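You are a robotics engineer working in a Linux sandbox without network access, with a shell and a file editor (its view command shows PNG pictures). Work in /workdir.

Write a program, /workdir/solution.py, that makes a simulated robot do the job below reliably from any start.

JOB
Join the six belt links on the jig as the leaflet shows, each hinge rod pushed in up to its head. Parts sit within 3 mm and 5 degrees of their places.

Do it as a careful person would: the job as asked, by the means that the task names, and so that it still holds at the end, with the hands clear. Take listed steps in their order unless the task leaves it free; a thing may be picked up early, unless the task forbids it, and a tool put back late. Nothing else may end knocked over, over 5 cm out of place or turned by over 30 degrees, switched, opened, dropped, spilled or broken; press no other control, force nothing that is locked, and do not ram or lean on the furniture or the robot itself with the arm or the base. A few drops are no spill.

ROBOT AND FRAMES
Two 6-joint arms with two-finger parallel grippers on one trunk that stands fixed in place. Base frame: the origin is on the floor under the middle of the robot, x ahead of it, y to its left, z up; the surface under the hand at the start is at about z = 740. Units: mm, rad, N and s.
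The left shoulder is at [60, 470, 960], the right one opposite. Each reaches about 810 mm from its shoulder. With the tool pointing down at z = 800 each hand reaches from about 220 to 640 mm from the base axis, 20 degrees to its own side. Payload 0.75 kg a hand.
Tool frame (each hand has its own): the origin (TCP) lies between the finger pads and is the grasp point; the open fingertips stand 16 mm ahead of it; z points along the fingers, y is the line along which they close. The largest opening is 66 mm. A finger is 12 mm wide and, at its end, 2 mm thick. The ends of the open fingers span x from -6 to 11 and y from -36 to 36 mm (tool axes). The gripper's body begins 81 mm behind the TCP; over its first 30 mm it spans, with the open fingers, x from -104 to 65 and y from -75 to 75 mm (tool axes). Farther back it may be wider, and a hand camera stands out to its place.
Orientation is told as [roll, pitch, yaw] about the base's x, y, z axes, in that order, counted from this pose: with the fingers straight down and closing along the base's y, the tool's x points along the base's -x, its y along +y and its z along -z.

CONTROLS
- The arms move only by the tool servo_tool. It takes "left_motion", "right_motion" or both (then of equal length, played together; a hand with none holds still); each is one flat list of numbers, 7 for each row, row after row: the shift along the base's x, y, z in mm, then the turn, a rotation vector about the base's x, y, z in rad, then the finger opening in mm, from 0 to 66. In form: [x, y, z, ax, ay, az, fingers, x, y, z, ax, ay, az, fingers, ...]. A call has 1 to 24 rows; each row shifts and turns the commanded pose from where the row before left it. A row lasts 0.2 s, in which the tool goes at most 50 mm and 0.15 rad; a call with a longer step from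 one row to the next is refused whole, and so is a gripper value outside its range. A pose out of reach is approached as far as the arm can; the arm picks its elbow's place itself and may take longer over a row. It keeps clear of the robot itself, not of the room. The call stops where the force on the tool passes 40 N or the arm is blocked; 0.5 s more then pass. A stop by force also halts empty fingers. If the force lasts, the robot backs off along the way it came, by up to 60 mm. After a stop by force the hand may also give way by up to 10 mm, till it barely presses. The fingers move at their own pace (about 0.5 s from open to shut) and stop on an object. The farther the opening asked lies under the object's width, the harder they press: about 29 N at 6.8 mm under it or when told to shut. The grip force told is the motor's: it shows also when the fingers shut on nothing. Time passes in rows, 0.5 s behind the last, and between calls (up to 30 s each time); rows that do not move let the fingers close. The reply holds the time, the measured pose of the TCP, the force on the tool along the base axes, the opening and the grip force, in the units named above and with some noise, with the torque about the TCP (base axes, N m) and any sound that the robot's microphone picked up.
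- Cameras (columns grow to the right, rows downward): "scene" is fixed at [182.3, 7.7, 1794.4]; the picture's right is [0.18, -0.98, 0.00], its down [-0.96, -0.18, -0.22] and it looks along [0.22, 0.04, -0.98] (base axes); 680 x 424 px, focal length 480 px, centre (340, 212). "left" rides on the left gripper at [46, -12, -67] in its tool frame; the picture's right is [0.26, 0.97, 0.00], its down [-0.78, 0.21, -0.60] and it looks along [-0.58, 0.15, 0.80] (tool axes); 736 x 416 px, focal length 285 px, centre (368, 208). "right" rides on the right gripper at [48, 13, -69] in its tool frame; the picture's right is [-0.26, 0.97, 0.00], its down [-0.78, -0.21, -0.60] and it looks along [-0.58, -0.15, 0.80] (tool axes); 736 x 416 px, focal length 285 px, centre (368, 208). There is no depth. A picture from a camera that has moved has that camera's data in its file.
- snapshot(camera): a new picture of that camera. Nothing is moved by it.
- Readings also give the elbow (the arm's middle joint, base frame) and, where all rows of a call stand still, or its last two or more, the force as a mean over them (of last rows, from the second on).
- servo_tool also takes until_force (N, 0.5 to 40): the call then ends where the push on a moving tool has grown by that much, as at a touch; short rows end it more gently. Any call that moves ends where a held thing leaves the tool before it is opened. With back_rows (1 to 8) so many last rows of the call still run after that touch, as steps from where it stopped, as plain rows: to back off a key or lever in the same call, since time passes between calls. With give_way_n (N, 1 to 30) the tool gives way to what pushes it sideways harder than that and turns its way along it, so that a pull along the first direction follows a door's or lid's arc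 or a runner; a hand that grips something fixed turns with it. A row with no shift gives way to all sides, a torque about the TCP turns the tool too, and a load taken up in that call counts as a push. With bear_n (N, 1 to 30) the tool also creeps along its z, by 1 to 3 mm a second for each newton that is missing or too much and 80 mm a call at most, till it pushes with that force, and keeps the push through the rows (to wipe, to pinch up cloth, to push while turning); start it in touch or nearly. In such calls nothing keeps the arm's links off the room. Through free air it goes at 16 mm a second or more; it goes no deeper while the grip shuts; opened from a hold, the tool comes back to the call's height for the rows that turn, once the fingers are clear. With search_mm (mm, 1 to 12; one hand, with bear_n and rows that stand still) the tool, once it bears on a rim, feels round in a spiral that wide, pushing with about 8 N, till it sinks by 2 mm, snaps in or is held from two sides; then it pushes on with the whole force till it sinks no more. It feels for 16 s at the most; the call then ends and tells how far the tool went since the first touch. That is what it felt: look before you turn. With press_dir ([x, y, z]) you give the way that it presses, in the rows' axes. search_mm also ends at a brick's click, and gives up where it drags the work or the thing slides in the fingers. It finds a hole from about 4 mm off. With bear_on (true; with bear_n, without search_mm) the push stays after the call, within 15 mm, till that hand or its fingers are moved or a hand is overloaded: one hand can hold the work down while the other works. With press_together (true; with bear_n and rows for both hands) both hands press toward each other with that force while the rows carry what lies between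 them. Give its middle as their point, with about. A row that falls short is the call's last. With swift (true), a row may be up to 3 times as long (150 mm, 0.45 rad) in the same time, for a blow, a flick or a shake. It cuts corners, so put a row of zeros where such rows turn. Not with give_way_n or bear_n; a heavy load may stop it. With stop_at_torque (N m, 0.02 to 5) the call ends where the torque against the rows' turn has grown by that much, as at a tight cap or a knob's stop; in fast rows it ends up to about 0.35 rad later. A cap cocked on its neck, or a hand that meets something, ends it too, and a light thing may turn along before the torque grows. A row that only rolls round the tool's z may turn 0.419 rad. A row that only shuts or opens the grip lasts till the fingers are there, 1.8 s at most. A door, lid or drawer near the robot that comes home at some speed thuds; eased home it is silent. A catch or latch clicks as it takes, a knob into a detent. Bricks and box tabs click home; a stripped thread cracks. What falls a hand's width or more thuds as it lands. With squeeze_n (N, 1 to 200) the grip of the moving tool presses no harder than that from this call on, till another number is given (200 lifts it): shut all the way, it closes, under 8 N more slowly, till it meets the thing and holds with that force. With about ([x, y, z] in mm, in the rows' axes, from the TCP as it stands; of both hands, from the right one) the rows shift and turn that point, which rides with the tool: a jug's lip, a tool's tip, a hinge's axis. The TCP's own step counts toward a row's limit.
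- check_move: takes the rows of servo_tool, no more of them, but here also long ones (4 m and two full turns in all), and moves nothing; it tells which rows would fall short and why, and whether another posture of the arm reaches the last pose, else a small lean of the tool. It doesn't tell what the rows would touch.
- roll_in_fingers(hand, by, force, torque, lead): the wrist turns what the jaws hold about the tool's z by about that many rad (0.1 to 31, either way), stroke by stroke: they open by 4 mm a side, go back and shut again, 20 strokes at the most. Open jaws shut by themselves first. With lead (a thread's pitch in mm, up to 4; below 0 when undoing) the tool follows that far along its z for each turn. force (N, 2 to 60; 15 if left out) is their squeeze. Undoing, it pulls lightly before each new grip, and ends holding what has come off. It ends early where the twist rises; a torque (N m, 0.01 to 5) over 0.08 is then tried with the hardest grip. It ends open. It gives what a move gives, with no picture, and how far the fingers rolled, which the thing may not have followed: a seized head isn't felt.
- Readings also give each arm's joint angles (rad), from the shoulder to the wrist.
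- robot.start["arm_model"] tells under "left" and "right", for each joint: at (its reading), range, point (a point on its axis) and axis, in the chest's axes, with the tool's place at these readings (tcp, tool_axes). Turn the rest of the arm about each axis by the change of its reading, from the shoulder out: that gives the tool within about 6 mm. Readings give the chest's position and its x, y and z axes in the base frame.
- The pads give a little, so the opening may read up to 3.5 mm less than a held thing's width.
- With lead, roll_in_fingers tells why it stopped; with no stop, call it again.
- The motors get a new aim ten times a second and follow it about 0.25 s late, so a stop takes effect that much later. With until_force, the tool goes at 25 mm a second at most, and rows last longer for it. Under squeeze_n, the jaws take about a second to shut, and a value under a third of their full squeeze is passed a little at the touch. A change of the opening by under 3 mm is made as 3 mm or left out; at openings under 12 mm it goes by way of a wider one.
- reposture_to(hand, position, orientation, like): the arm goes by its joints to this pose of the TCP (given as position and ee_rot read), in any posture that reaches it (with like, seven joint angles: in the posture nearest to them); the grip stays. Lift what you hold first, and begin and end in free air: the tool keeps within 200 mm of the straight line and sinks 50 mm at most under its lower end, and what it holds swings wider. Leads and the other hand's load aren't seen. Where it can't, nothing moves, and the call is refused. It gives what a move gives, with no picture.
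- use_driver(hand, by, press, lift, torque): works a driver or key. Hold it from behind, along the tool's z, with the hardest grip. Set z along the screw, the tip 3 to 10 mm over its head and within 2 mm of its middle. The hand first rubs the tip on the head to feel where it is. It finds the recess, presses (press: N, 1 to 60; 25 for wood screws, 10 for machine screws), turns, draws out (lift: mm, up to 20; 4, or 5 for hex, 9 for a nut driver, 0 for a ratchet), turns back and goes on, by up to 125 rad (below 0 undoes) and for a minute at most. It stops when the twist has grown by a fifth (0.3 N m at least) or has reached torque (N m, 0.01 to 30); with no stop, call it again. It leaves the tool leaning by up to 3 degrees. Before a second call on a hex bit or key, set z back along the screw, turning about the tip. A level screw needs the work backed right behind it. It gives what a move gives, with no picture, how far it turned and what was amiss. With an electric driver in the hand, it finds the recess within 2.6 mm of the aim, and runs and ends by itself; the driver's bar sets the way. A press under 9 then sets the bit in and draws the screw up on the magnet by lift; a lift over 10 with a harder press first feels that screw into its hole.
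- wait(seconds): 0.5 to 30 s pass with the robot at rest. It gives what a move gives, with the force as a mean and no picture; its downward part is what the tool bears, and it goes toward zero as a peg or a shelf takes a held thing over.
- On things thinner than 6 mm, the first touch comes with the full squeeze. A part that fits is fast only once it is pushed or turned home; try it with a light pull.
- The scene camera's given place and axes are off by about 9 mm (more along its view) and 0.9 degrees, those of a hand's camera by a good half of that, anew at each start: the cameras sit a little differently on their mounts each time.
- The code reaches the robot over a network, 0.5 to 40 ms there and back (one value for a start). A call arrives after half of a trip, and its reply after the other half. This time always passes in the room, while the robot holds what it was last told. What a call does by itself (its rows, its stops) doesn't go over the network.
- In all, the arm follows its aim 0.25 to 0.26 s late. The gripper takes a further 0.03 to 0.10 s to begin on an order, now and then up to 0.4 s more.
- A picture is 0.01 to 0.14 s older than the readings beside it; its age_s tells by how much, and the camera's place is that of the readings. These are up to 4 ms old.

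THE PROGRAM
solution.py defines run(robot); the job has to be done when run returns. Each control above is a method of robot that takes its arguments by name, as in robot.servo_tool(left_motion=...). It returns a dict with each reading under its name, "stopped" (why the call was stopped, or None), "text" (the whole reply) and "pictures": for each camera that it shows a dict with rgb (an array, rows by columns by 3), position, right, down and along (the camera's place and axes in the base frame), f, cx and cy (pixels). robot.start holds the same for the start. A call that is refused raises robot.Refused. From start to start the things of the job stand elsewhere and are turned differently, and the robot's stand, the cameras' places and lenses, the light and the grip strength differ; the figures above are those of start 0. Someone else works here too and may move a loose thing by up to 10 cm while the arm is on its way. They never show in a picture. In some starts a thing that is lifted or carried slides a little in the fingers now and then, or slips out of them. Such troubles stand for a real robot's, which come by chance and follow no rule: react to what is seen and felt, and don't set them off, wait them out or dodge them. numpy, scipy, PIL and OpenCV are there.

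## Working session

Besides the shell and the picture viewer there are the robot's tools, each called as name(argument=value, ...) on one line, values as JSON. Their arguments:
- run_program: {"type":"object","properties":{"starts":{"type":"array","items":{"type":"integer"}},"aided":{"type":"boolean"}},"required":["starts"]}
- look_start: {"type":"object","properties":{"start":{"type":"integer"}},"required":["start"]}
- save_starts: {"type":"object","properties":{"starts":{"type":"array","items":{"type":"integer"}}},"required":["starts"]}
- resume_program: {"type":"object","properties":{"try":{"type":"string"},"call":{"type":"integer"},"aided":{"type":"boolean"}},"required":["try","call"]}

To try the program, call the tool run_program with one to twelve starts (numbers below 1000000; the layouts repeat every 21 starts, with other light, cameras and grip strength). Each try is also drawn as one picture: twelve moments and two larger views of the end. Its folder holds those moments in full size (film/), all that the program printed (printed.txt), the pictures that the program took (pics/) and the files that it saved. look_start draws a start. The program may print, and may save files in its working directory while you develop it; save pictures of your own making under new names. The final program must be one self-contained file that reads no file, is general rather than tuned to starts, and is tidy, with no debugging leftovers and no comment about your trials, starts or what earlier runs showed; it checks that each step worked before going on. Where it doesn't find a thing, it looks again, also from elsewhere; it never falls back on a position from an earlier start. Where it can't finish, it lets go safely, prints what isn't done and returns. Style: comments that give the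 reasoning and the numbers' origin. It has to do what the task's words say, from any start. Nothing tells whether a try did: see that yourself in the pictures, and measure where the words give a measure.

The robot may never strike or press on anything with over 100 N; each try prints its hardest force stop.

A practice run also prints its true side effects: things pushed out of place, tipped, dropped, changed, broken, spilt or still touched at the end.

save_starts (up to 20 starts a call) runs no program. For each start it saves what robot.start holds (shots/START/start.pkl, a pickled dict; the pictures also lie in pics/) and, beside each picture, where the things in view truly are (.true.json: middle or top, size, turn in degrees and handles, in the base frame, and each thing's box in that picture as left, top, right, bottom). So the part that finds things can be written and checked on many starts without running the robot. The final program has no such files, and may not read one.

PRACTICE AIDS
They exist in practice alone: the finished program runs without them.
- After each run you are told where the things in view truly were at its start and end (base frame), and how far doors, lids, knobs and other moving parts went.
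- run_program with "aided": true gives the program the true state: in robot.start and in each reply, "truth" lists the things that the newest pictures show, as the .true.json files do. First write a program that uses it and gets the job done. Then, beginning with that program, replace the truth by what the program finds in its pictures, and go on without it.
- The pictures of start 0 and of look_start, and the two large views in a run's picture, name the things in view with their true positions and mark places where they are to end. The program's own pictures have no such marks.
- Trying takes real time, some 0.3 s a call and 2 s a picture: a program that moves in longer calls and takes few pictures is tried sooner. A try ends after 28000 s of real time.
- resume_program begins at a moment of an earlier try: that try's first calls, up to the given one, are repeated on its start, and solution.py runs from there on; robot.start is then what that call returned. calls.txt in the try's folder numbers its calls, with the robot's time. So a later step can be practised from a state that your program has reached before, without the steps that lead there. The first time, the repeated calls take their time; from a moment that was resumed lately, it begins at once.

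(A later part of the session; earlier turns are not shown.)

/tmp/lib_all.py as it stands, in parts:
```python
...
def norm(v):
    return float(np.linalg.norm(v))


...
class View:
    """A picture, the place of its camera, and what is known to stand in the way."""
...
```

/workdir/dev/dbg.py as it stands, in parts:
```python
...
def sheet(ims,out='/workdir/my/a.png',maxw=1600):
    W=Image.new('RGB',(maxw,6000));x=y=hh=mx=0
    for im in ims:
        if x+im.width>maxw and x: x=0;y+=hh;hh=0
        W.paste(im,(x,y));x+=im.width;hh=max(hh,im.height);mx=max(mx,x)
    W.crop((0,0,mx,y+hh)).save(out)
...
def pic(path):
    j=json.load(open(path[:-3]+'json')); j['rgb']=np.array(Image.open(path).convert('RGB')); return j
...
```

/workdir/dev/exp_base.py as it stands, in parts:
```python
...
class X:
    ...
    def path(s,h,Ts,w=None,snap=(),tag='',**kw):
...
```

```bash
cd /workdir && cat src/90_search.py src/95_run.py dev/hooks.py dev/dbg.py dev/build.sh dev/sub.py dev/plan_test.py; ls dev runs shots
```

```text
# ---------------------------------------------------------------- looking for missing parts

def look_for(room, planner, shapes, point, guesses=(), sides=1):
    """Looks at a point from a hand, from up to so many sides; tells whether a part lies there."""
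    for arm, T in planner.overlooks(point)[:sides]:
        room.park(room.other(arm))
        if not room.try_to_travel(arm, T, OPEN):
            continue
        view = room.view(arm, *room.lying_about(*shapes))
        room.sight_jig(arm, view)
        placed = room.belt + list(room.hinged.values())
        known = covered(view, [room.jig] + room.leaflet + placed)
        found = [thing for shape in shapes for thing in find_strays(view, shape, guesses, known)
                 if not any(thing.is_at(other, 12) for other in placed)]
        for thing in found:
            # A single picture gives a part's height to some 5 mm, and its tilt to 0.07 rad.
            level = room.resting(view, thing)
            if norm(offset(level.T, thing.T) / np.repeat((8, 0.12), 3)) < 1:
                thing.T = level.T
            else:
                thing.askew = True
            for other in room.loose:
                if other.is_at(thing):
                    room.forget(other)
            room.loose.append(thing)
            room.spotted.append(thing)
        if any(norm((thing.middle - point)[:2]) < 70 for thing in found):
            return True
    return False


def search(room, planner):
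    """Looks closely where parts were lost, and then all over the table while one is missing."""
    while room.lost:
        thing = room.lost.pop()
        point = np.r_[thing.middle[:2], TABLE + 25]
        # It has fallen about straight down, onto the table, the jig or the belt.
        guesses = [flat(*thing.T[:2, 3], z, heading(thing.T))
                   for z in (TABLE + 5, JIG_Z + 5, JIG_Z + 25)]
        if not look_for(room, planner, [thing.shape], point, guesses, sides=3):
            room.ghosts.append(thing)
            for other in room.loose:
                if other.is_at(thing):
                    room.forget(other)
    # From where the hand looks, its camera shows some 200 mm square of the table well.
    grid = (slice(None, None, int(180 / CELL)),) * 2
    points = [np.r_[p, TABLE + 25] for p in PLAN[grid][room.table[grid] > 0]]
    for point in sorted(points, key=lambda p: norm(p - room.jig.T[:3, 3])):
        missing = [shape for shape in PARTS if room.lacks(shape)]
        if missing:
            look_for(room, planner, missing, point)
    room.park(*room.arms)


# ---------------------------------------------------------------- the job

PATIENCE = 10       # moves in a row that may pass without a link seated or a rod home


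def free_the_hands(room, planner):
    """After a mishap: draws the fingers back, and sets down what a hand still holds."""
    for arm in room.arms:
        arm.pause()
        if arm.load and arm.opening < 2:
            room.lost.append(Thing(arm.load.shape, arm.tool @ arm.load.T))
            arm.load = None
        room.withdraw(arm)
        arm.local = np.zeros(6)     # it may stem from the very picture that misled
    for arm in room.arms:
        if arm.load:
            room.park(room.other(arm))
            places = planner.places_for(arm)
            if not places:
                raise Mishap("there is no room to set the part down")
            set_on_table(room, arm, places[room.mishaps % len(places)])
    # Whatever went wrong may have moved what the hands had found.
    room.lost += [thing for thing in room.spotted if thing not in room.lost]
    room.spotted = []


def get_ready(room):
    """Ties the cameras to the hands and the hands to the table, as far as that isn't done."""
    for arm in room.arms:
        if arm.mount is None:
            room.calibrate(arm)
    room.survey()
    for arm in room.arms:
        if not arm.sightings:
            room.get_bearings(arm)
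            room.survey()


def work(room, planner):
    """One move at a time, each planned on a new look at the table."""
    idle, upset, hopeless = 0, False, []
    while idle < PATIENCE and len(room.closed) < len(HINGES):
        done = len(room.belt) + len(room.closed)
        try:
            if upset:
                free_the_hands(room, planner)
                upset, hopeless = False, []
            get_ready(room)
            if room.lost or any(room.lacks(shape) for shape in PARTS if shape not in hopeless):
                search(room, planner)
                hopeless = [shape for shape in PARTS if room.lacks(shape)]
            (move_a_link if len(room.belt) < len(BELT) else move_a_rod)(room, planner)
        except (Mishap, room.robot.Refused) as mishap:
            print("Trying again:", mishap)
            room.mishaps, upset = room.mishaps + 1, True
        idle = 0 if len(room.belt) + len(room.closed) > done else idle + 1


def finish(room, planner):
    """Leaves both hands empty and clear of everything."""
    try:
        if len(room.closed) < len(HINGES):
            free_the_hands(room, planner)
    except (Mishap, room.robot.Refused) as mishap:
        print("Setting the part down where it is:", mishap)
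    for arm in room.arms:
        try:
            if arm.load:
                lowest = apply(arm.tool @ arm.load.T, arm.load.shape.skin)[:, 2].min()
                # 12 N is over the friction that shows in the force reading.
                arm.move([shifted(arm.tool, (TABLE - lowest) * UP)], pace=4, until_force=12)
                let_go(arm)
            room.park(arm)
        except (Mishap, room.robot.Refused) as mishap:
            print(f"The {arm.hand} hand isn't clear:", mishap)


def run(robot):
    room = Room(robot)
    planner = Planner(room)
    work(room, planner)
    finish(room, planner)
    for slot in range(len(room.belt), len(BELT)):
        print(f"Not done: link {slot + 1} from the left ({BELT[slot]}) isn't on the jig.")
    for hinge in sorted(set(range(len(HINGES))) - room.closed):
        print(f"Not done: the rod of hinge {hinge + 1} from the left isn't home.")
    if len(room.closed) == len(HINGES):
        print("Done: the six links are joined, and each rod was seen to be in up to its head.")


# ================= development hooks
import pickle as _pk, time as _time, sys as _sys, os as _os, traceback as _tb
from PIL import Image as _Im, ImageDraw as _ID
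np.set_printoptions(precision=1, suppress=True, linewidth=200)
_D = dict(n=0, calls=0, t=0.0, truth={}, room=None, fits=0, pic=0)
_LOG = open('log.txt', 'w')
def _log(*a): print(f"[{_D['calls']}|{_D['t']:.0f}]", *a, flush=True, file=_LOG)
def _f6(x): return f"{np.round(x[:3],1)}{np.round(np.degrees(x[3:]),1)}"
class _Robot:
    def __init__(s, r): s.r = r; s.start = r.start; s.Refused = r.Refused
    def __getattr__(s, k):
        def f(**kw):
            rep = getattr(s.r, k)(**kw); _D['calls'] += 1; _D['t'] = rep.get('t', _D['t'])
            if k == 'snapshot': _D['pic'] += 1
            for x in rep.get('truth') or []: _D['truth'][x['name']] = x
            _D['last_truth'] = rep.get('truth') or _D.get('last_truth')
            if rep.get('stopped'): _log('STOPPED', rep['stopped'])
            if 'out of reach' in rep['text'] or 'sound' in rep['text'].lower() and 'sound: none' not in rep['text'].lower():
                _log('TEXT', [l for l in rep['text'].split('\n') if 'reach' in l or 'ound' in l])
            return rep
        return f
def _overlay(view, parts, name, text):
    P, T = view.outline(parts); s = 2
    im = _Im.fromarray(view.rgb.astype('u1')).resize(tuple(int(v) for v in view.size * s), _Im.BICUBIC); d = _ID.Draw(im)
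    if len(P):
        uv = view.project(P)[0]; gap, st = view.nearest_edges(uv, view.normals(P, T), 2)
        for p, e, w in zip((uv + .5) * s, gap, st): d.rectangle([p[0] - 1, p[1] - 1, p[0], p[1]], fill='cyan' if w < view.faint else 'lime' if abs(e) < .8 else 'red')
    im = im.rotate(180); _ID.Draw(im).text((2, 2), text, fill='magenta'); im.save(name, quality=88)
_fit0 = Fit.__init__
def _fit(s, views, parts, pivot, sigma, search=0):
    _fit0(s, views, parts, pivot, sigma, search)
    who = _sys._getframe(1).f_code.co_name
    if who in ('settle', 'find_strays'): return
    _D['fits'] += 1
    text = f"fit{_D['fits']} {who} sc {s.score:.2f} n {s.count} mv {_f6(offset(pivot, s.move @ pivot))} sd {_f6(np.sqrt(np.diag(s.spread)))}"
    _log('   ', text)
    for k, v in enumerate(views):
        _overlay(v, [(sh, s.move @ T) for sh, T in parts], f"f{_D['fits']:03d}{'abc'[k]}.jpg", text)
    if SAVE_FITS:
        def name(sh): return next((k for k, v in _SH.items() if v is sh), None)
        _pk.dump(dict(who=who, views=[(v.rgb.astype('u1'), v.f, v.centre, v.camera, [(name(a), b) for a, b in v.screens]) for v in views],
                      parts=[(name(a), b) for a, b in parts], pivot=pivot, sigma=sigma, search=search, move=s.move), open(f"f{_D['fits']:03d}.pkl", 'wb'))
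Fit.__init__ = _fit
_SH = dict(JIG=JIG, ROD=ROD, LEAFLET=LEAFLET, REST=REST, GRIPPER=GRIPPER, **LINKS, **{f'F{k}': v for k, v in FINGERS.items()}, **{f'S{k}': v for k, v in FINGER_SHADES.items()})
SAVE_FITS = True
_app0 = Arm.approach
def _app(s, T, way, tolerance, point=FINGER_TIP, *a, **k):
    c = _D['calls']; ok = _app0(s, T, way, tolerance, point, *a, **k)
    _log(f"    approach {s.hand} ok={ok} n={_D['calls']-c} miss {s.miss(T, point)} turn {np.degrees(step(s.tool, T)[3:])} lag {s.lag*1000} F {s.force}")
    return ok
Arm.approach = _app
_grip0 = Arm.grip
def _grip(s, width, *a, **k):
    m = s.miss(s.true_pose(s.goal), FINGER_TIP); _grip0(s, width, *a, **k); _log(f"    grip {s.hand} {width} -> {s.opening} miss before {m} F {s.force}")
Arm.grip = _grip
class _P(_pk.Pickler):
    def persistent_id(s, o):
        if isinstance(o, _Robot): return 'robot'
        if isinstance(o, Shape): return next(k for k, v in _SH.items() if v is o)
def _save(room, tag):
    def d(o):
        if isinstance(o, Thing): return ('T', next(k for k, v in _SH.items() if v is o.shape), o.T, o.askew, id(o))
        if isinstance(o, Arm): return ('A', {k: d(v) for k, v in vars(o).items() if k != 'robot'})
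        if isinstance(o, list): return [d(v) for v in o]
        if isinstance(o, dict): return {k: d(v) for k, v in o.items()}
        return o
    _pk.dump({k: d(v) for k, v in vars(room).items() if k != 'robot'}, open(f"state_{_D['calls']}.pkl", 'wb'))
def _load(robot, path):
    memo = {}
    def u(o):
        if isinstance(o, tuple) and isinstance(o[0], str) and o[0] == 'T': return Thing(_SH[o[1]], o[2]) if len(o) == 3 else memo.setdefault(o[4], Thing(_SH[o[1]], o[2], o[3]))
        if isinstance(o, tuple) and isinstance(o[0], str) and o[0] == 'A':
            a = Arm.__new__(Arm); vars(a).update({k: u(v) for k, v in o[1].items()}); a.robot = robot; return a
        if isinstance(o, list): return [u(v) for v in o]
        if isinstance(o, dict): return {k: u(v) for k, v in o.items()}
        return o
    room = Room.__new__(Room); vars(room).update(u(_pk.loads(path) if isinstance(path, bytes) else _pk.load(open(path, 'rb')))); room.robot = robot
    if 'links' in vars(room): room.loose = vars(room).pop('links') + vars(room).pop('rods'); room.spotted = []; room.ghosts = []; room.lost = []
    return room
_sur0 = Room.survey
def _sur(s, *a, **k):
    r = _sur0(s, *a, **k); _D['room'] = s; _save(s, '')
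    _log('SURVEY belt', len(s.belt), 'hinged', list(s.hinged), 'links', [(l.shape.colour[0], *l.T[:2, 3].round().astype(int).tolist()) for l in s.lying_about(*LINKS.values())], 'rods', len(s.lying_about(ROD)), 'spotted', len(s.spotted))
    return r
Room.survey = _sur
_take0 = take
def take(room, p, *a, **k):
    _log(f"TAKE {p.thing.shape.colour}{' ASKEW' * p.thing.askew} {p.arm.hand} cost {p.cost:.1f} at {p.thing.T[:3,3]} lean {np.degrees(np.arccos(-p.tool[2,2])):.0f} tip {apply(p.hold.T,FINGER_TIP)} w {p.width} slide {p.slide} way {p.way}")
    return _take0(room, p, *a, **k)
_learn0 = Arm.learn
def _learn(s, true):
    _learn0(s, true); _log(f"      learn {s.hand} n={len(s.sightings)} off {s.offsets*1000} shift {s.shift} local {_f6(s.local)}")
Arm.learn = _learn
_mis0 = Mishap.__init__
def _mis(s, *a): _mis0(s, *a); _D['room'] and _save(_D['room'], ''); _log('MISHAP', *a, [f.name for f in _tb.extract_stack()[-6:-1]])
Mishap.__init__ = _mis
_fs0 = find_strays
def find_strays(view, shape, guesses, known):
    r = _fs0(view, shape, guesses, known); _D['fits'] += 1
    text = f"fit{_D['fits']} strays {shape.colour} " + ' '.join(f"{t.T[:3,3]} tilt {np.degrees(np.arccos(np.clip(t.T[2,2],-1,1))):.0f} hd {np.degrees(heading(t.T)):.0f}" for t in r)
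    _log('   ', text); _overlay(view, [tuple(t) for t in r] or [(shape, pose())], f"f{_D['fits']:03d}a.jpg", text)
    def name(sh): return next((k for k, v in _SH.items() if v is sh), None)
    _pk.dump(dict(who='strays', views=[(view.rgb.astype('u1'), view.f, view.centre, view.camera, [(name(a), b) for a, b in view.screens])], parts=[(name(shape), T) for T in guesses], shape=name(shape), known=known), open(f"f{_D['fits']:03d}.pkl", 'wb'))
    return r
_run0 = run
def run(robot):
    t = _time.time(); r = _Robot(robot)
    try: globals().get('dev_run', _run0)(r)
    finally: _log('END real', round(_time.time() - t), 'cpu', round(_time.process_time()), 'pics', _D['pic'])
import sys,glob,pickle,time
import numpy as np
np.set_printoptions(precision=2,suppress=True,linewidth=220)
def lib():
    g={}
    src=''.join(open(f).read() for f in sorted(glob.glob('/workdir/src/*.py')))
    open('/tmp/lib_all.py','w').write(src)
    exec(compile(src,'/tmp/lib_all.py','exec'),g); return g
globals().update({k:v for k,v in lib().items() if not k.startswith('__')})
from PIL import Image,ImageDraw
def overlay(view,parts,s=2,pad=15,full=False,text='',flip=True):
    P,T=view.outline(parts); uv=view.project(P)[0]
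    if len(P)==0: full=True
    a=np.zeros(2,int) if full else np.maximum(uv.min(0)-pad,0).astype(int); b=view.size if full else np.minimum(uv.max(0)+pad,view.size).astype(int)
    im=Image.fromarray(view.rgb[a[1]:b[1],a[0]:b[0]].astype('u1')); im=im.resize((int(im.width*s),int(im.height*s)),Image.BICUBIC); d=ImageDraw.Draw(im)
    if len(P):
        gap,st=view.nearest_edges(uv,view.normals(P,T),2)
        for p,e,w in zip((uv-a+.5)*s,gap,st): d.rectangle([p[0]-(s>1.5),p[1]-(s>1.5),p[0],p[1]],fill='cyan' if w<view.faint else 'lime' if abs(e)<.8 else 'red')
    if flip: im=im.rotate(180)
    ImageDraw.Draw(im).text((2,2),text,fill='magenta'); return im
def sheet(ims,out='/workdir/my/a.png',maxw=1600):
    W=Image.new('RGB',(maxw,6000));x=y=hh=mx=0
    for im in ims:
        if x+im.width>maxw and x: x=0;y+=hh;hh=0
        W.paste(im,(x,y));x+=im.width;hh=max(hh,im.height);mx=max(mx,x)
    W.crop((0,0,mx,y+hh)).save(out)
R0=np.diag([-1.,1,-1])
def readpose(r,h): return pose(r[h+'_position'],Rotation.from_euler('xyz',r[h+'_ee_rot']).as_matrix()@R0)
def survey(i): return pickle.load(open(glob.glob(f'/workdir/runs/00[56]_start{i}/log.pkl')[0],'rb'))
_SH = dict(JIG=JIG, ROD=ROD, LEAFLET=LEAFLET, REST=REST, GRIPPER=GRIPPER, **LINKS, **{f'F{k}': v for k, v in FINGERS.items()}, **{f'S{k}': v for k, v in FINGER_SHADES.items()})
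def load_state(path):
    memo = {}
    def u(o):
        if isinstance(o, tuple) and isinstance(o[0], str) and o[0] == 'T': return Thing(_SH[o[1]], o[2]) if len(o) == 3 else memo.setdefault(o[4], Thing(_SH[o[1]], o[2], o[3]))
        if isinstance(o, tuple) and isinstance(o[0], str) and o[0] == 'A':
            a = Arm.__new__(Arm); vars(a).update({k: u(v) for k, v in o[1].items()}); a.robot = None; return a
        if isinstance(o, list): return [u(v) for v in o]
        if isinstance(o, dict): return {k: u(v) for k, v in o.items()}
        return o
    room = Room.__new__(Room); vars(room).update(u(pickle.load(open(path, 'rb')))); room.robot = None
    if 'links' in vars(room): room.loose = vars(room).pop('links') + vars(room).pop('rods'); room.spotted = []; room.ghosts = []; room.lost = []
    return room
def load_fit(path):
    d=pickle.load(open(path,'rb'))
    d['views']=[View(dict(rgb=r,f=f,cx=c[0]+.5,cy=c[1]+.5),cam,[(_SH[a],b) for a,b in sc if a]) for r,f,c,cam,sc in d['views']]
    d['parts']=[(_SH[a],b) for a,b in d['parts']]
    return d
import json
def pic(path):
    j=json.load(open(path[:-3]+'json')); j['rgb']=np.array(Image.open(path).convert('RGB')); return j
def scene_at(run,call):
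    """the scene picture taken at (or last before) this call"""
    n=sum(1 for l in open(run+'/calls.txt') if int(l.split()[0])<=call and 'snapshot' in l)
    ps=sorted(glob.glob(run+'/pics/*.png')); last={}
    return ps
#!/bin/bash
# build.sh [extra files]: development build with hooks;  build.sh final: the clean file
cd /workdir
if [ "$1" = final ]; then cat src/*.py > solution.py; else cat src/*.py dev/hooks.py "$@" > solution.py; fi
python -m py_compile solution.py && echo built; rm -rf __pycache__
def sub(path, old, new):
    s=open(path).read()
    assert s.count(old)==1, (path, old, s.count(old))
    open(path,'w').write(s.replace(old,new))
import sys,os; sys.path.insert(0,'dev')
from dbg import *
S=pickle.load(open('my/layouts.pkl','rb'))
class Fake: start=survey(0)[0]
def mk(i):
    s=S[i]; room=Room(Fake)
    for a in room.arms: a.shift=np.r_[-s['shift'],0]
    room.jig=Thing(JIG,s['jig']); room.leaflet=[Thing(LEAFLET,s['leaflet'])]; room.rest=[Thing(REST,s['rest'])]; room.table=s['table']
    room.loose=[Thing(LINKS[c],T) for c in s['links'] for T in s['links'][c]]+[Thing(ROD,T) for T in s['rods']]
    room.jig.T=room.jig.T.copy(); room.jig.T[2,3]=JIG_Z
    seed=int(os.environ.get('SEED',0))
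    if seed:
        rng=np.random.default_rng(seed*100+i)
        for l in room.lying_about(*LINKS.values()): l.T=l.T@twist(np.r_[rng.normal(size=2)*2.5,0,0,0,rng.normal()*.04])
        for a in room.arms: a.shift=a.shift+rng.normal(size=3)*(4,4,2); a.offsets=rng.normal(size=6)*(.012,.012,.012,.035,.035,.035)
    for a in room.arms:
        a.angles=a.goal=a.solve(pose(a.shoulder+a.shift+(100,a.side*270,40),leaning(a.side*1.2,0)))[0]
    return room
def desc(p):
    lean=np.degrees(np.arccos(-p.tool[2,2]))
    return f'{p.thing.shape.colour[0]}{p.arm.hand[0].upper()}{p.cost:.1f} l{lean:.0f} '+('K' if p.hold.thickness>12 else 'T' if p.hold in TILTING_HOLDS else 'o')+f'{apply(p.hold.T,FINGER_TIP)[1]:.0f}'+(f' w{p.width:.0f}' if p.width!=22 else '')+(f' sl{norm(p.slide):.0f}' if p.slide.any() else '')+(' ax' if p.way[2]>-.999 else '')
def setarm(a,T): a.angles=a.goal=a.solve(T)[0]
if __name__=='__main__':
  for i in map(int,sys.argv[1:]) if sys.argv[1:] else range(20):
    room=mk(i); P=Planner(room); t0=time.time(); out=f'{i}:'
    for n in range(14):
        if len(room.belt)==6: break
        p,place=P.next_link_move()
        if p is None: out+=' STUCK'; break
        out+=' | '+desc(p); a=p.arm; q0=a.angles
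        if room.route(a,shifted(p.tool,-HOVER*p.way),66) is None: out+=' NOWAY1'
        room.loose.remove(p.thing); setarm(a,shifted(p.tool,p.slide+20*UP)); a.load=Thing(p.thing.shape,inv(p.hold.T))
        T=room.jig.T@SLOTS[len(room.belt)] if place is None else place
        r=room.route(a,shifted(T@p.hold.T,40*UP),5)
        out+=' NOWAY2' if r is None else f' h{max(apply(x@a.load.T,(0,0,0))[2] for x in r[1])-TABLE:.0f}'
        a.load=None; a.angles=a.goal=q0
        if place is None: p.thing.T=T; room.belt.append(p.thing)
        else: p.thing.T=place; room.loose.append(p.thing); out+=f' >{(place[:2,3]-room.jig.T[:2,3]).round().astype(int).tolist()}'
    print(out,f'{time.time()-t0:.0f}s',flush=True)
dev:
build.sh
dbg.py
exp1.py
exp2.py
exp3.py
exp_base.py
exp_body.py
exp_entry.py
fing.py
hooks.py
kin.py
plan_test.py
resume_rods.py
rodplan_test.py
sub.py
t.py
t2.py
vis0.py

runs:
002_start1
003_start0
004_start0
005_start0
005_start1
005_start2
005_start3
005_start4
005_start5
005_start6
005_start7
005_start8
005_start9
006_start10
006_start11
006_start12
006_start13
006_start14
006_start15
006_start16
006_start17
006_start18
006_start19
007_start0
008_start3
009_start1
009_start11
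009_start14
009_start4
010_start4
011_start1
011_start4
011_start9
012_start0
012_start1
012_start16
012_start3
012_start7
012_start9
013_start0
014_start1
014_start10
014_start19
014_start2
014_start5
014_start7
015_start0
016_start0
017_start11
017_start12
017_start13
017_start14
017_start15
017_start17
017_start18
017_start26
017_start31
017_start37
017_start6
017_start8
018_start14
019_start20
019_start21
019_start22
019_start23
019_start24
019_start25
019_start27
019_start28
019_start30
019_start38
019_start47
019_start52

shots:
0
1
10
11
12
13
14
15
16
17
18
19
2
3
4
5
6
7
8
9
```

```bash
cd /workdir && ls runs/019_start52/pics | grep scene | head -5; ls runs/019_start52 | head -30; python - <<'E'
import sys; sys.path.insert(0,'dev')
from dbg import *
ims=[]
for r in sorted(glob.glob('runs/019_start*')):
    ps=sorted(glob.glob(r+'/pics/*scene.png'))
    im=Image.open(ps[1]).convert('RGB').resize((510,318)); ImageDraw.Draw(im).text((2,2),r,fill='red'); ims.append(im)
sheet(ims,maxw=1540)
E
```

```text
000_scene.json
000_scene.png
017_scene.json
017_scene.png
037_scene.json
calls.txt
f001.pkl
f001a.jpg
f002.pkl
f002a.jpg
f003.pkl
f003a.jpg
f004.pkl
f004a.jpg
f005.pkl
f005a.jpg
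f006.pkl
f006a.jpg
f007.pkl
f007a.jpg
f008.pkl
f008a.jpg
f009.pkl
f009a.jpg
f010.pkl
f010a.jpg
f011.pkl
f011a.jpg
f012.pkl
f012a.jpg
f013.pkl
f013a.jpg
f014.pkl
f014a.jpg
f015.pkl
```

View /workdir/my/a.png

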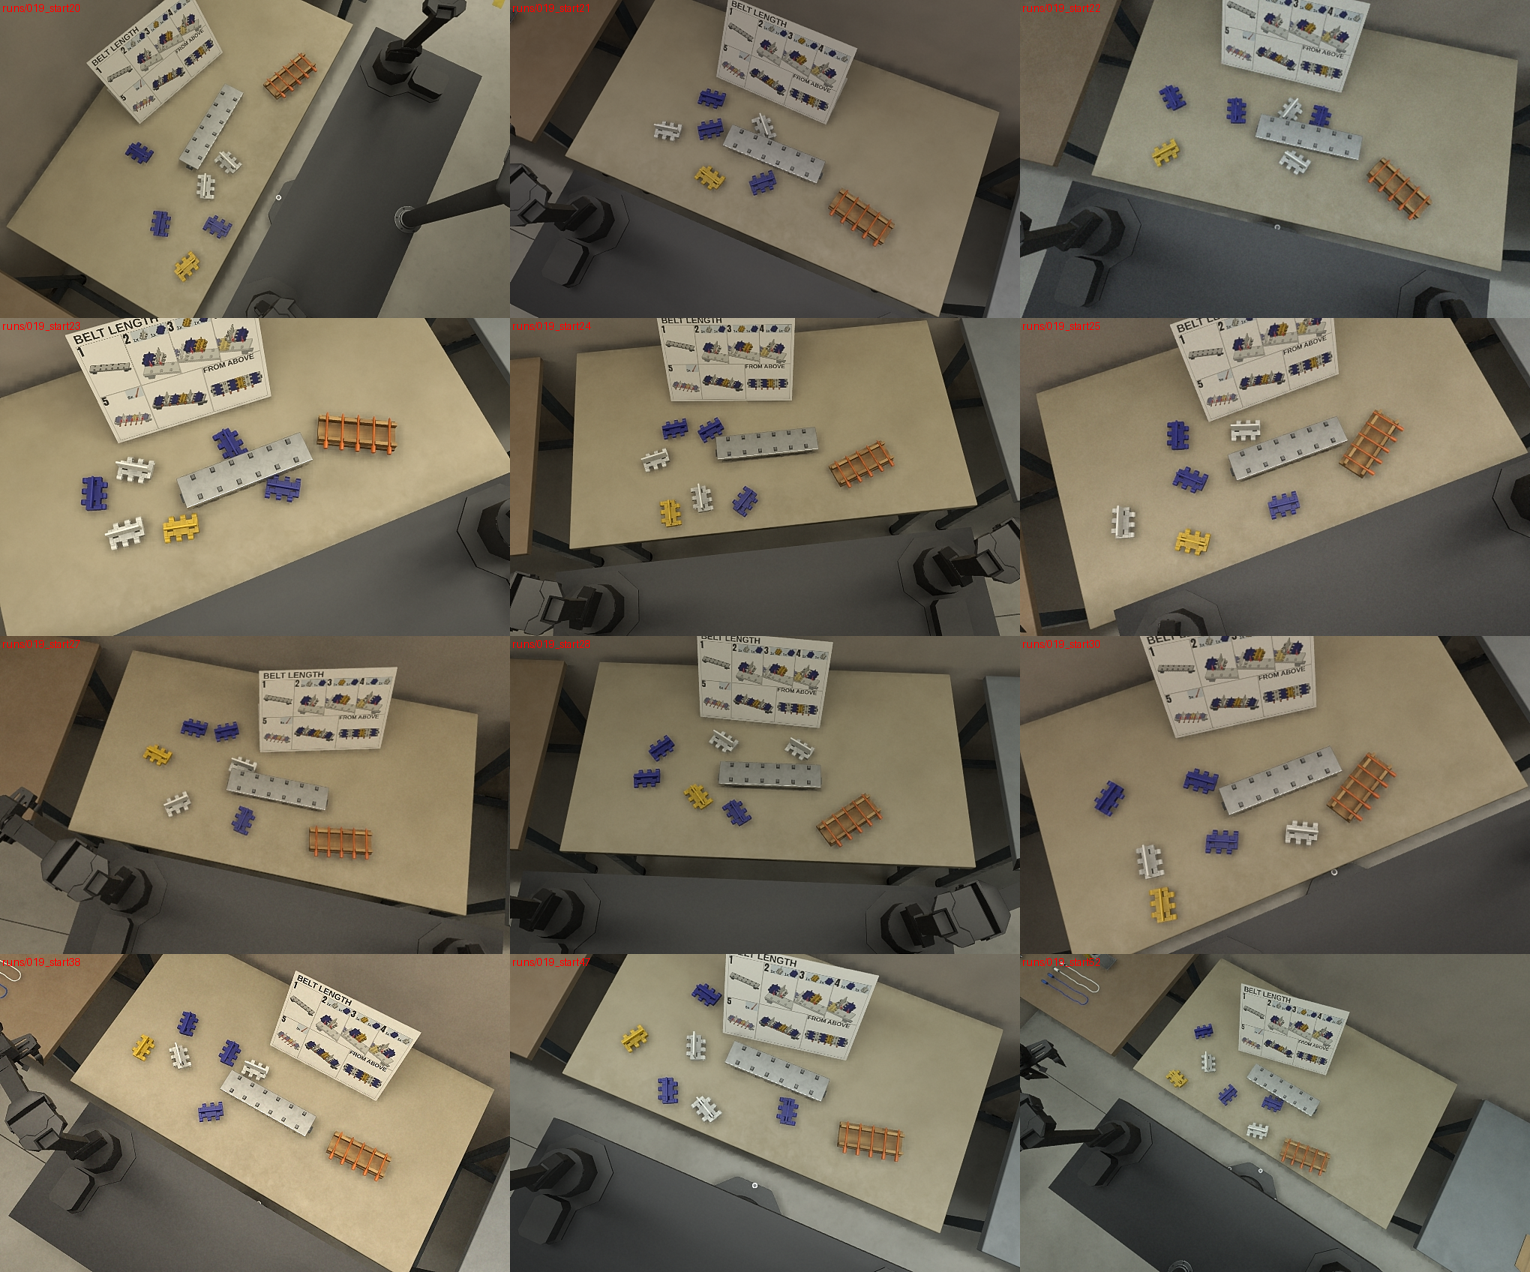

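save_starts(starts=[1000,1001,1002,1003,1004,1005,1006,1007,1008,1009,1010,1011,1012,1013,1014,1015,1016,1017,1018,1019])

```text
shots/1000: start.pkl, pics/000_scene.true.json, pics/000_right.true.json, pics/000_left.true.json
shots/1001: start.pkl, pics/000_scene.true.json, pics/000_right.true.json, pics/000_left.true.json
shots/1002: start.pkl, pics/000_scene.true.json, pics/000_right.true.json, pics/000_left.true.json
shots/1003: start.pkl, pics/000_scene.true.json, pics/000_right.true.json, pics/000_left.true.json
shots/1004: start.pkl, pics/000_scene.true.json, pics/000_right.true.json, pics/000_left.true.json
shots/1005: start.pkl, pics/000_scene.true.json, pics/000_right.true.json, pics/000_left.true.json
shots/1006: start.pkl, pics/000_scene.true.json, pics/000_right.true.json, pics/000_left.true.json
shots/1007: start.pkl, pics/000_scene.true.json, pics/000_right.true.json, pics/000_left.true.json
shots/1008: start.pkl, pics/000_scene.true.json, pics/000_right.true.json, pics/000_left.true.json
shots/1009: start.pkl, pics/000_scene.true.json, pics/000_right.true.json, pics/000_left.true.json
shots/1010: start.pkl, pics/000_scene.true.json, pics/000_right.true.json, pics/000_left.true.json
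shots/1011: start.pkl, pics/000_scene.true.json, pics/000_right.true.json, pics/000_left.true.json
shots/1012: start.pkl, pics/000_scene.true.json, pics/000_right.true.json, pics/000_left.true.json
shots/1013: start.pkl, pics/000_scene.true.json, pics/000_right.true.json, pics/000_left.true.json
shots/1014: start.pkl, pics/000_scene.true.json, pics/000_right.true.json, pics/000_left.true.json
shots/1015: start.pkl, pics/000_scene.true.json, pics/000_right.true.json, pics/000_left.true.json
shots/1016: start.pkl, pics/000_scene.true.json, pics/000_right.true.json, pics/000_left.true.json
shots/1017: start.pkl, pics/000_scene.true.json, pics/000_right.true.json, pics/000_left.true.json
shots/1018: start.pkl, pics/000_scene.true.json, pics/000_right.true.json, pics/000_left.true.json
shots/1019: start.pkl, pics/000_scene.true.json, pics/000_right.true.json, pics/000_left.true.json
```

save_starts(starts=[1020,1021,1022,1023,1024,1025,1026,1027,1028,1029,1030,1031,1032,1033,1034,1035,1036,1037,1038,1039])

```text
shots/1020: start.pkl, pics/000_scene.true.json, pics/000_right.true.json, pics/000_left.true.json
shots/1021: start.pkl, pics/000_scene.true.json, pics/000_right.true.json, pics/000_left.true.json
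shots/1022: start.pkl, pics/000_scene.true.json, pics/000_right.true.json, pics/000_left.true.json
shots/1023: start.pkl, pics/000_scene.true.json, pics/000_right.true.json, pics/000_left.true.json
shots/1024: start.pkl, pics/000_scene.true.json, pics/000_right.true.json, pics/000_left.true.json
shots/1025: start.pkl, pics/000_scene.true.json, pics/000_right.true.json, pics/000_left.true.json
shots/1026: start.pkl, pics/000_scene.true.json, pics/000_right.true.json, pics/000_left.true.json
shots/1027: start.pkl, pics/000_scene.true.json, pics/000_right.true.json, pics/000_left.true.json
shots/1028: start.pkl, pics/000_scene.true.json, pics/000_right.true.json, pics/000_left.true.json
shots/1029: start.pkl, pics/000_scene.true.json, pics/000_right.true.json, pics/000_left.true.json
shots/1030: start.pkl, pics/000_scene.true.json, pics/000_right.true.json, pics/000_left.true.json
shots/1031: start.pkl, pics/000_scene.true.json, pics/000_right.true.json, pics/000_left.true.json
shots/1032: start.pkl, pics/000_scene.true.json, pics/000_right.true.json, pics/000_left.true.json
shots/1033: start.pkl, pics/000_scene.true.json, pics/000_right.true.json, pics/000_left.true.json
shots/1034: start.pkl, pics/000_scene.true.json, pics/000_right.true.json, pics/000_left.true.json
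shots/1035: start.pkl, pics/000_scene.true.json, pics/000_right.true.json, pics/000_left.true.json
shots/1036: start.pkl, pics/000_scene.true.json, pics/000_right.true.json, pics/000_left.true.json
shots/1037: start.pkl, pics/000_scene.true.json, pics/000_right.true.json, pics/000_left.true.json
shots/1038: start.pkl, pics/000_scene.true.json, pics/000_right.true.json, pics/000_left.true.json
shots/1039: start.pkl, pics/000_scene.true.json, pics/000_right.true.json, pics/000_left.true.json
```

save_starts(starts=[1040,1041,1042,1043,1044,1045,1046,1047,1048,1049,1050,1051,1052,1053,1054,1055,1056,1057,1058,1059])

```text
shots/1040: start.pkl, pics/000_scene.true.json, pics/000_right.true.json, pics/000_left.true.json
shots/1041: start.pkl, pics/000_scene.true.json, pics/000_right.true.json, pics/000_left.true.json
shots/1042: start.pkl, pics/000_scene.true.json, pics/000_right.true.json, pics/000_left.true.json
shots/1043: start.pkl, pics/000_scene.true.json, pics/000_right.true.json, pics/000_left.true.json
shots/1044: start.pkl, pics/000_scene.true.json, pics/000_right.true.json, pics/000_left.true.json
shots/1045: start.pkl, pics/000_scene.true.json, pics/000_right.true.json, pics/000_left.true.json
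shots/1046: start.pkl, pics/000_scene.true.json, pics/000_right.true.json, pics/000_left.true.json
shots/1047: start.pkl, pics/000_scene.true.json, pics/000_right.true.json, pics/000_left.true.json
shots/1048: start.pkl, pics/000_scene.true.json, pics/000_right.true.json, pics/000_left.true.json
shots/1049: start.pkl, pics/000_scene.true.json, pics/000_right.true.json, pics/000_left.true.json
shots/1050: start.pkl, pics/000_scene.true.json, pics/000_right.true.json, pics/000_left.true.json
shots/1051: start.pkl, pics/000_scene.true.json, pics/000_right.true.json, pics/000_left.true.json
shots/1052: start.pkl, pics/000_scene.true.json, pics/000_right.true.json, pics/000_left.true.json
shots/1053: start.pkl, pics/000_scene.true.json, pics/000_right.true.json, pics/000_left.true.json
shots/1054: start.pkl, pics/000_scene.true.json, pics/000_right.true.json, pics/000_left.true.json
shots/1055: start.pkl, pics/000_scene.true.json, pics/000_right.true.json, pics/000_left.true.json
shots/1056: start.pkl, pics/000_scene.true.json, pics/000_right.true.json, pics/000_left.true.json
shots/1057: start.pkl, pics/000_scene.true.json, pics/000_right.true.json, pics/000_left.true.json
shots/1058: start.pkl, pics/000_scene.true.json, pics/000_right.true.json, pics/000_left.true.json
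shots/1059: start.pkl, pics/000_scene.true.json, pics/000_right.true.json, pics/000_left.true.json
```

```bash
cd /workdir && cat shots/1000/pics/000_scene.true.json | head -c 2500; echo; python - <<'E'
import sys; sys.path.insert(0,'dev')
from dbg import *
ims=[]
for i in range(1000,1060):
    p=pic(f'shots/{i}/pics/000_scene.png')
    im=Image.fromarray(p['rgb']).resize((255,159)); ImageDraw.Draw(im).text((2,2),str(i),fill='red'); ims.append(im)
sheet(ims,maxw=1540)
for i in range(1000,1060):
    p=pic(f'shots/{i}/pics/000_scene.png'); v=View(p)
    d=np.linalg.norm(np.array(p['position'])-(420,0,740))
    print(i,np.round(p['position']),round(p['f']),'mm/px %.2f'%(d/p['f']),end=' | ' if i%2==0 else '\n')
E
```

```text
{"time_s": 0.0, "things": [{"name": "blue belt link", "centre": [263.0, 167.0, 754.0], "size": [64.0, 84.0, 29.0], "yaw": -173.0, "tilt": 0, "foot_top_z": [740.0, 769.0], "box": [300, 228, 337, 255]}, {"name": "white flight link", "centre": [541.0, 228.0, 765.0], "size": [64.0, 84.0, 50.0], "yaw": 157.0, "tilt": 0, "foot_top_z": [740.0, 790.0], "box": [308, 115, 348, 147]}, {"name": "blue belt link", "centre": [322.0, 338.0, 754.0], "size": [64.0, 84.0, 29.0], "yaw": 21.0, "tilt": 0, "foot_top_z": [740.0, 769.0], "box": [244, 185, 278, 205]}, {"name": "yellow marker link", "centre": [414.0, 213.0, 754.0], "size": [64.0, 84.0, 29.0], "yaw": 57.0, "tilt": 0, "foot_top_z": [740.0, 769.0], "box": [302, 159, 336, 185]}, {"name": "white flight link", "centre": [400.0, 48.0, 765.0], "size": [64.0, 84.0, 50.0], "yaw": 146.0, "tilt": 0, "foot_top_z": [740.0, 790.0], "box": [368, 185, 401, 213]}, {"name": "blue belt link", "centre": [560.0, 391.0, 754.0], "size": [64.0, 84.0, 29.0], "yaw": -91.0, "tilt": 0, "foot_top_z": [740.0, 769.0], "box": [257, 91, 286, 126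]}, {"name": "hinge rod", "centre": [377.0, -179.0, 769.0], "size": [11.0, 11.0, 101.0], "yaw": -98.0, "tilt": 90, "foot_top_z": [762.0, 775.0], "box": [459, 216, 477, 254]}, {"name": "hinge rod", "centre": [372.0, -219.0, 769.0], "size": [11.0, 11.0, 101.0], "yaw": -98.0, "tilt": 90, "foot_top_z": [762.0, 775.0], "box": [475, 222, 492, 261]}, {"name": "hinge rod", "centre": [366.0, -259.0, 769.0], "size": [11.0, 11.0, 101.0], "yaw": -98.0, "tilt": 90, "foot_top_z": [762.0, 775.0]}, {"name": "hinge rod", "centre": [361.0, -298.0, 769.0], "size": [11.0, 11.0, 101.0], "yaw": -98.0, "tilt": 90, "foot_top_z": [762.0, 775.0], "box": [506, 236, 524, 275]}, {"name": "hinge rod", "centre": [355.0, -338.0, 769.0], "size": [11.0, 11.0, 101.0], "yaw": -98.0, "tilt": 90, "foot_top_z": [762.0, 775.0]}, {"name": "notched rod rest", "centre": [376.0, -260.0, 755.0], "size": [200.0, 80.0, 31.0], "yaw": -98.0, "tilt": 0, "foot_top_z": [740.0, 771.0], "box": [454, 215, 537, 278]}]}
1000 [ 160.   54. 1809.] 434 mm/px 2.54 | 1001 [ -10. -642. 1940.] 578 mm/px 2.47
1002 [ 203. -144. 1814.] 457 mm/px 2.42 | 1003 [ 299. -164. 1834.] 305 mm/px 3.65
1004 [ 178.  249. 1867.] 482 mm/px 2.45 | 1005 [ 245.    3. 1846.] 510 mm/px 2.19
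1006 [ 138.  193. 1897.] 442 mm/px 2.73 | 1007 [ 184.  338. 1805.] 407 mm/px 2.80
1008 [ 247.  372. 1748.] 458 mm/px 2.38 | 1009 [ 136. -118. 1823.] 359 mm/px 3.13
1010 [  27.  314. 2091.] 582 mm/px 2.48 | 1011 [ 285.  301. 1748.] 472 mm/px 2.25
1012 [ 132.  183. 1829.] 513 mm/px 2.22 | 1013 [ 221.   -0. 1860.] 524 mm/px 2.17
1014 [-292.  592. 1396.] 552 mm/px 2.06 | 1015 [ 326.  169. 1787.] 443 mm/px 2.40
1016 [ -15.  307. 2202.] 582 mm/px 2.67 | 1017 [ 215.  236. 1824.] 462 mm/px 2.45
1018 [  92.  182. 1812.] 573 mm/px 1.98 | 1019 [-127.  136. 2112.] 582 mm/px 2.55
1020 [ 173.  316. 1853.] 480 mm/px 2.46 | 1021 [ 112.  190. 1784.] 408 mm/px 2.71
1022 [  34.  -51. 2215.] 582 mm/px 2.62 | 1023 [ 100. -216. 2142.] 582 mm/px 2.50
1024 [ 253.  -34. 1848.] 335 mm/px 3.34 | 1025 [ 139.  306. 1849.] 499 mm/px 2.38
1026 [ 232.  -12. 1841.] 519 mm/px 2.15 | 1027 [ 180.   81. 1917.] 529 mm/px 2.28
1028 [ 214. -118. 1840.] 388 mm/px 2.90 | 1029 [  16.  134. 2109.] 582 mm/px 2.46
1030 [ 162.  122. 1835.] 531 mm/px 2.13 | 1031 [ 178.  -13. 1806.] 568 mm/px 1.93
1032 [  55. -360. 2074.] 582 mm/px 2.45 | 1033 [ 104.  282. 1814.] 496 mm/px 2.33
1034 [ -31.  780. 1397.] 519 mm/px 2.15 | 1035 [   5. -866. 2174.] 582 mm/px 2.96
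1036 [ 193. -197. 1776.] 358 mm/px 3.01 | 1037 [ -92.  274. 2183.] 582 mm/px 2.67
1038 [ 279.  873. 1593.] 473 mm/px 2.60 | 1039 [ 207.    7. 1833.] 416 mm/px 2.68
1040 [  22.  272. 2159.] 582 mm/px 2.57 | 1041 [ 136.  197. 1864.] 582 mm/px 2.02
1042 [ -12.   94. 1752.] 474 mm/px 2.33 | 1043 [ 187.  390. 1880.] 342 mm/px 3.59
1044 [ 163.  311. 1819.] 477 mm/px 2.42 | 1045 [  46.    2. 2162.] 582 mm/px 2.52
1046 [ 169.  247. 1865.] 484 mm/px 2.44 | 1047 [ 275.  137. 1852.] 468 mm/px 2.41
1048 [  36.  -41. 2239.] 582 mm/px 2.66 | 1049 [ 212.  -27. 1852.] 409 mm/px 2.77
1050 [ 165.  753. 1426.] 487 mm/px 2.16 | 1051 [ 204.  165. 1839.] 507 mm/px 2.23
1052 [ -26. -130. 2104.] 582 mm/px 2.47 | 1053 [ 260.   70. 1804.] 521 mm/px 2.07
1054 [ -90.  108. 2126.] 582 mm/px 2.54 | 1055 [  52. -186. 2147.] 582 mm/px 2.52
1056 [ 163.  115. 1825.] 440 mm/px 2.55 | 1057 [ -79.  -91. 2064.] 582 mm/px 2.43
1058 [-468. -763. 2240.] 582 mm/px 3.27 | 1059 [ 248.  505. 1796.] 460 mm/px 2.57
```

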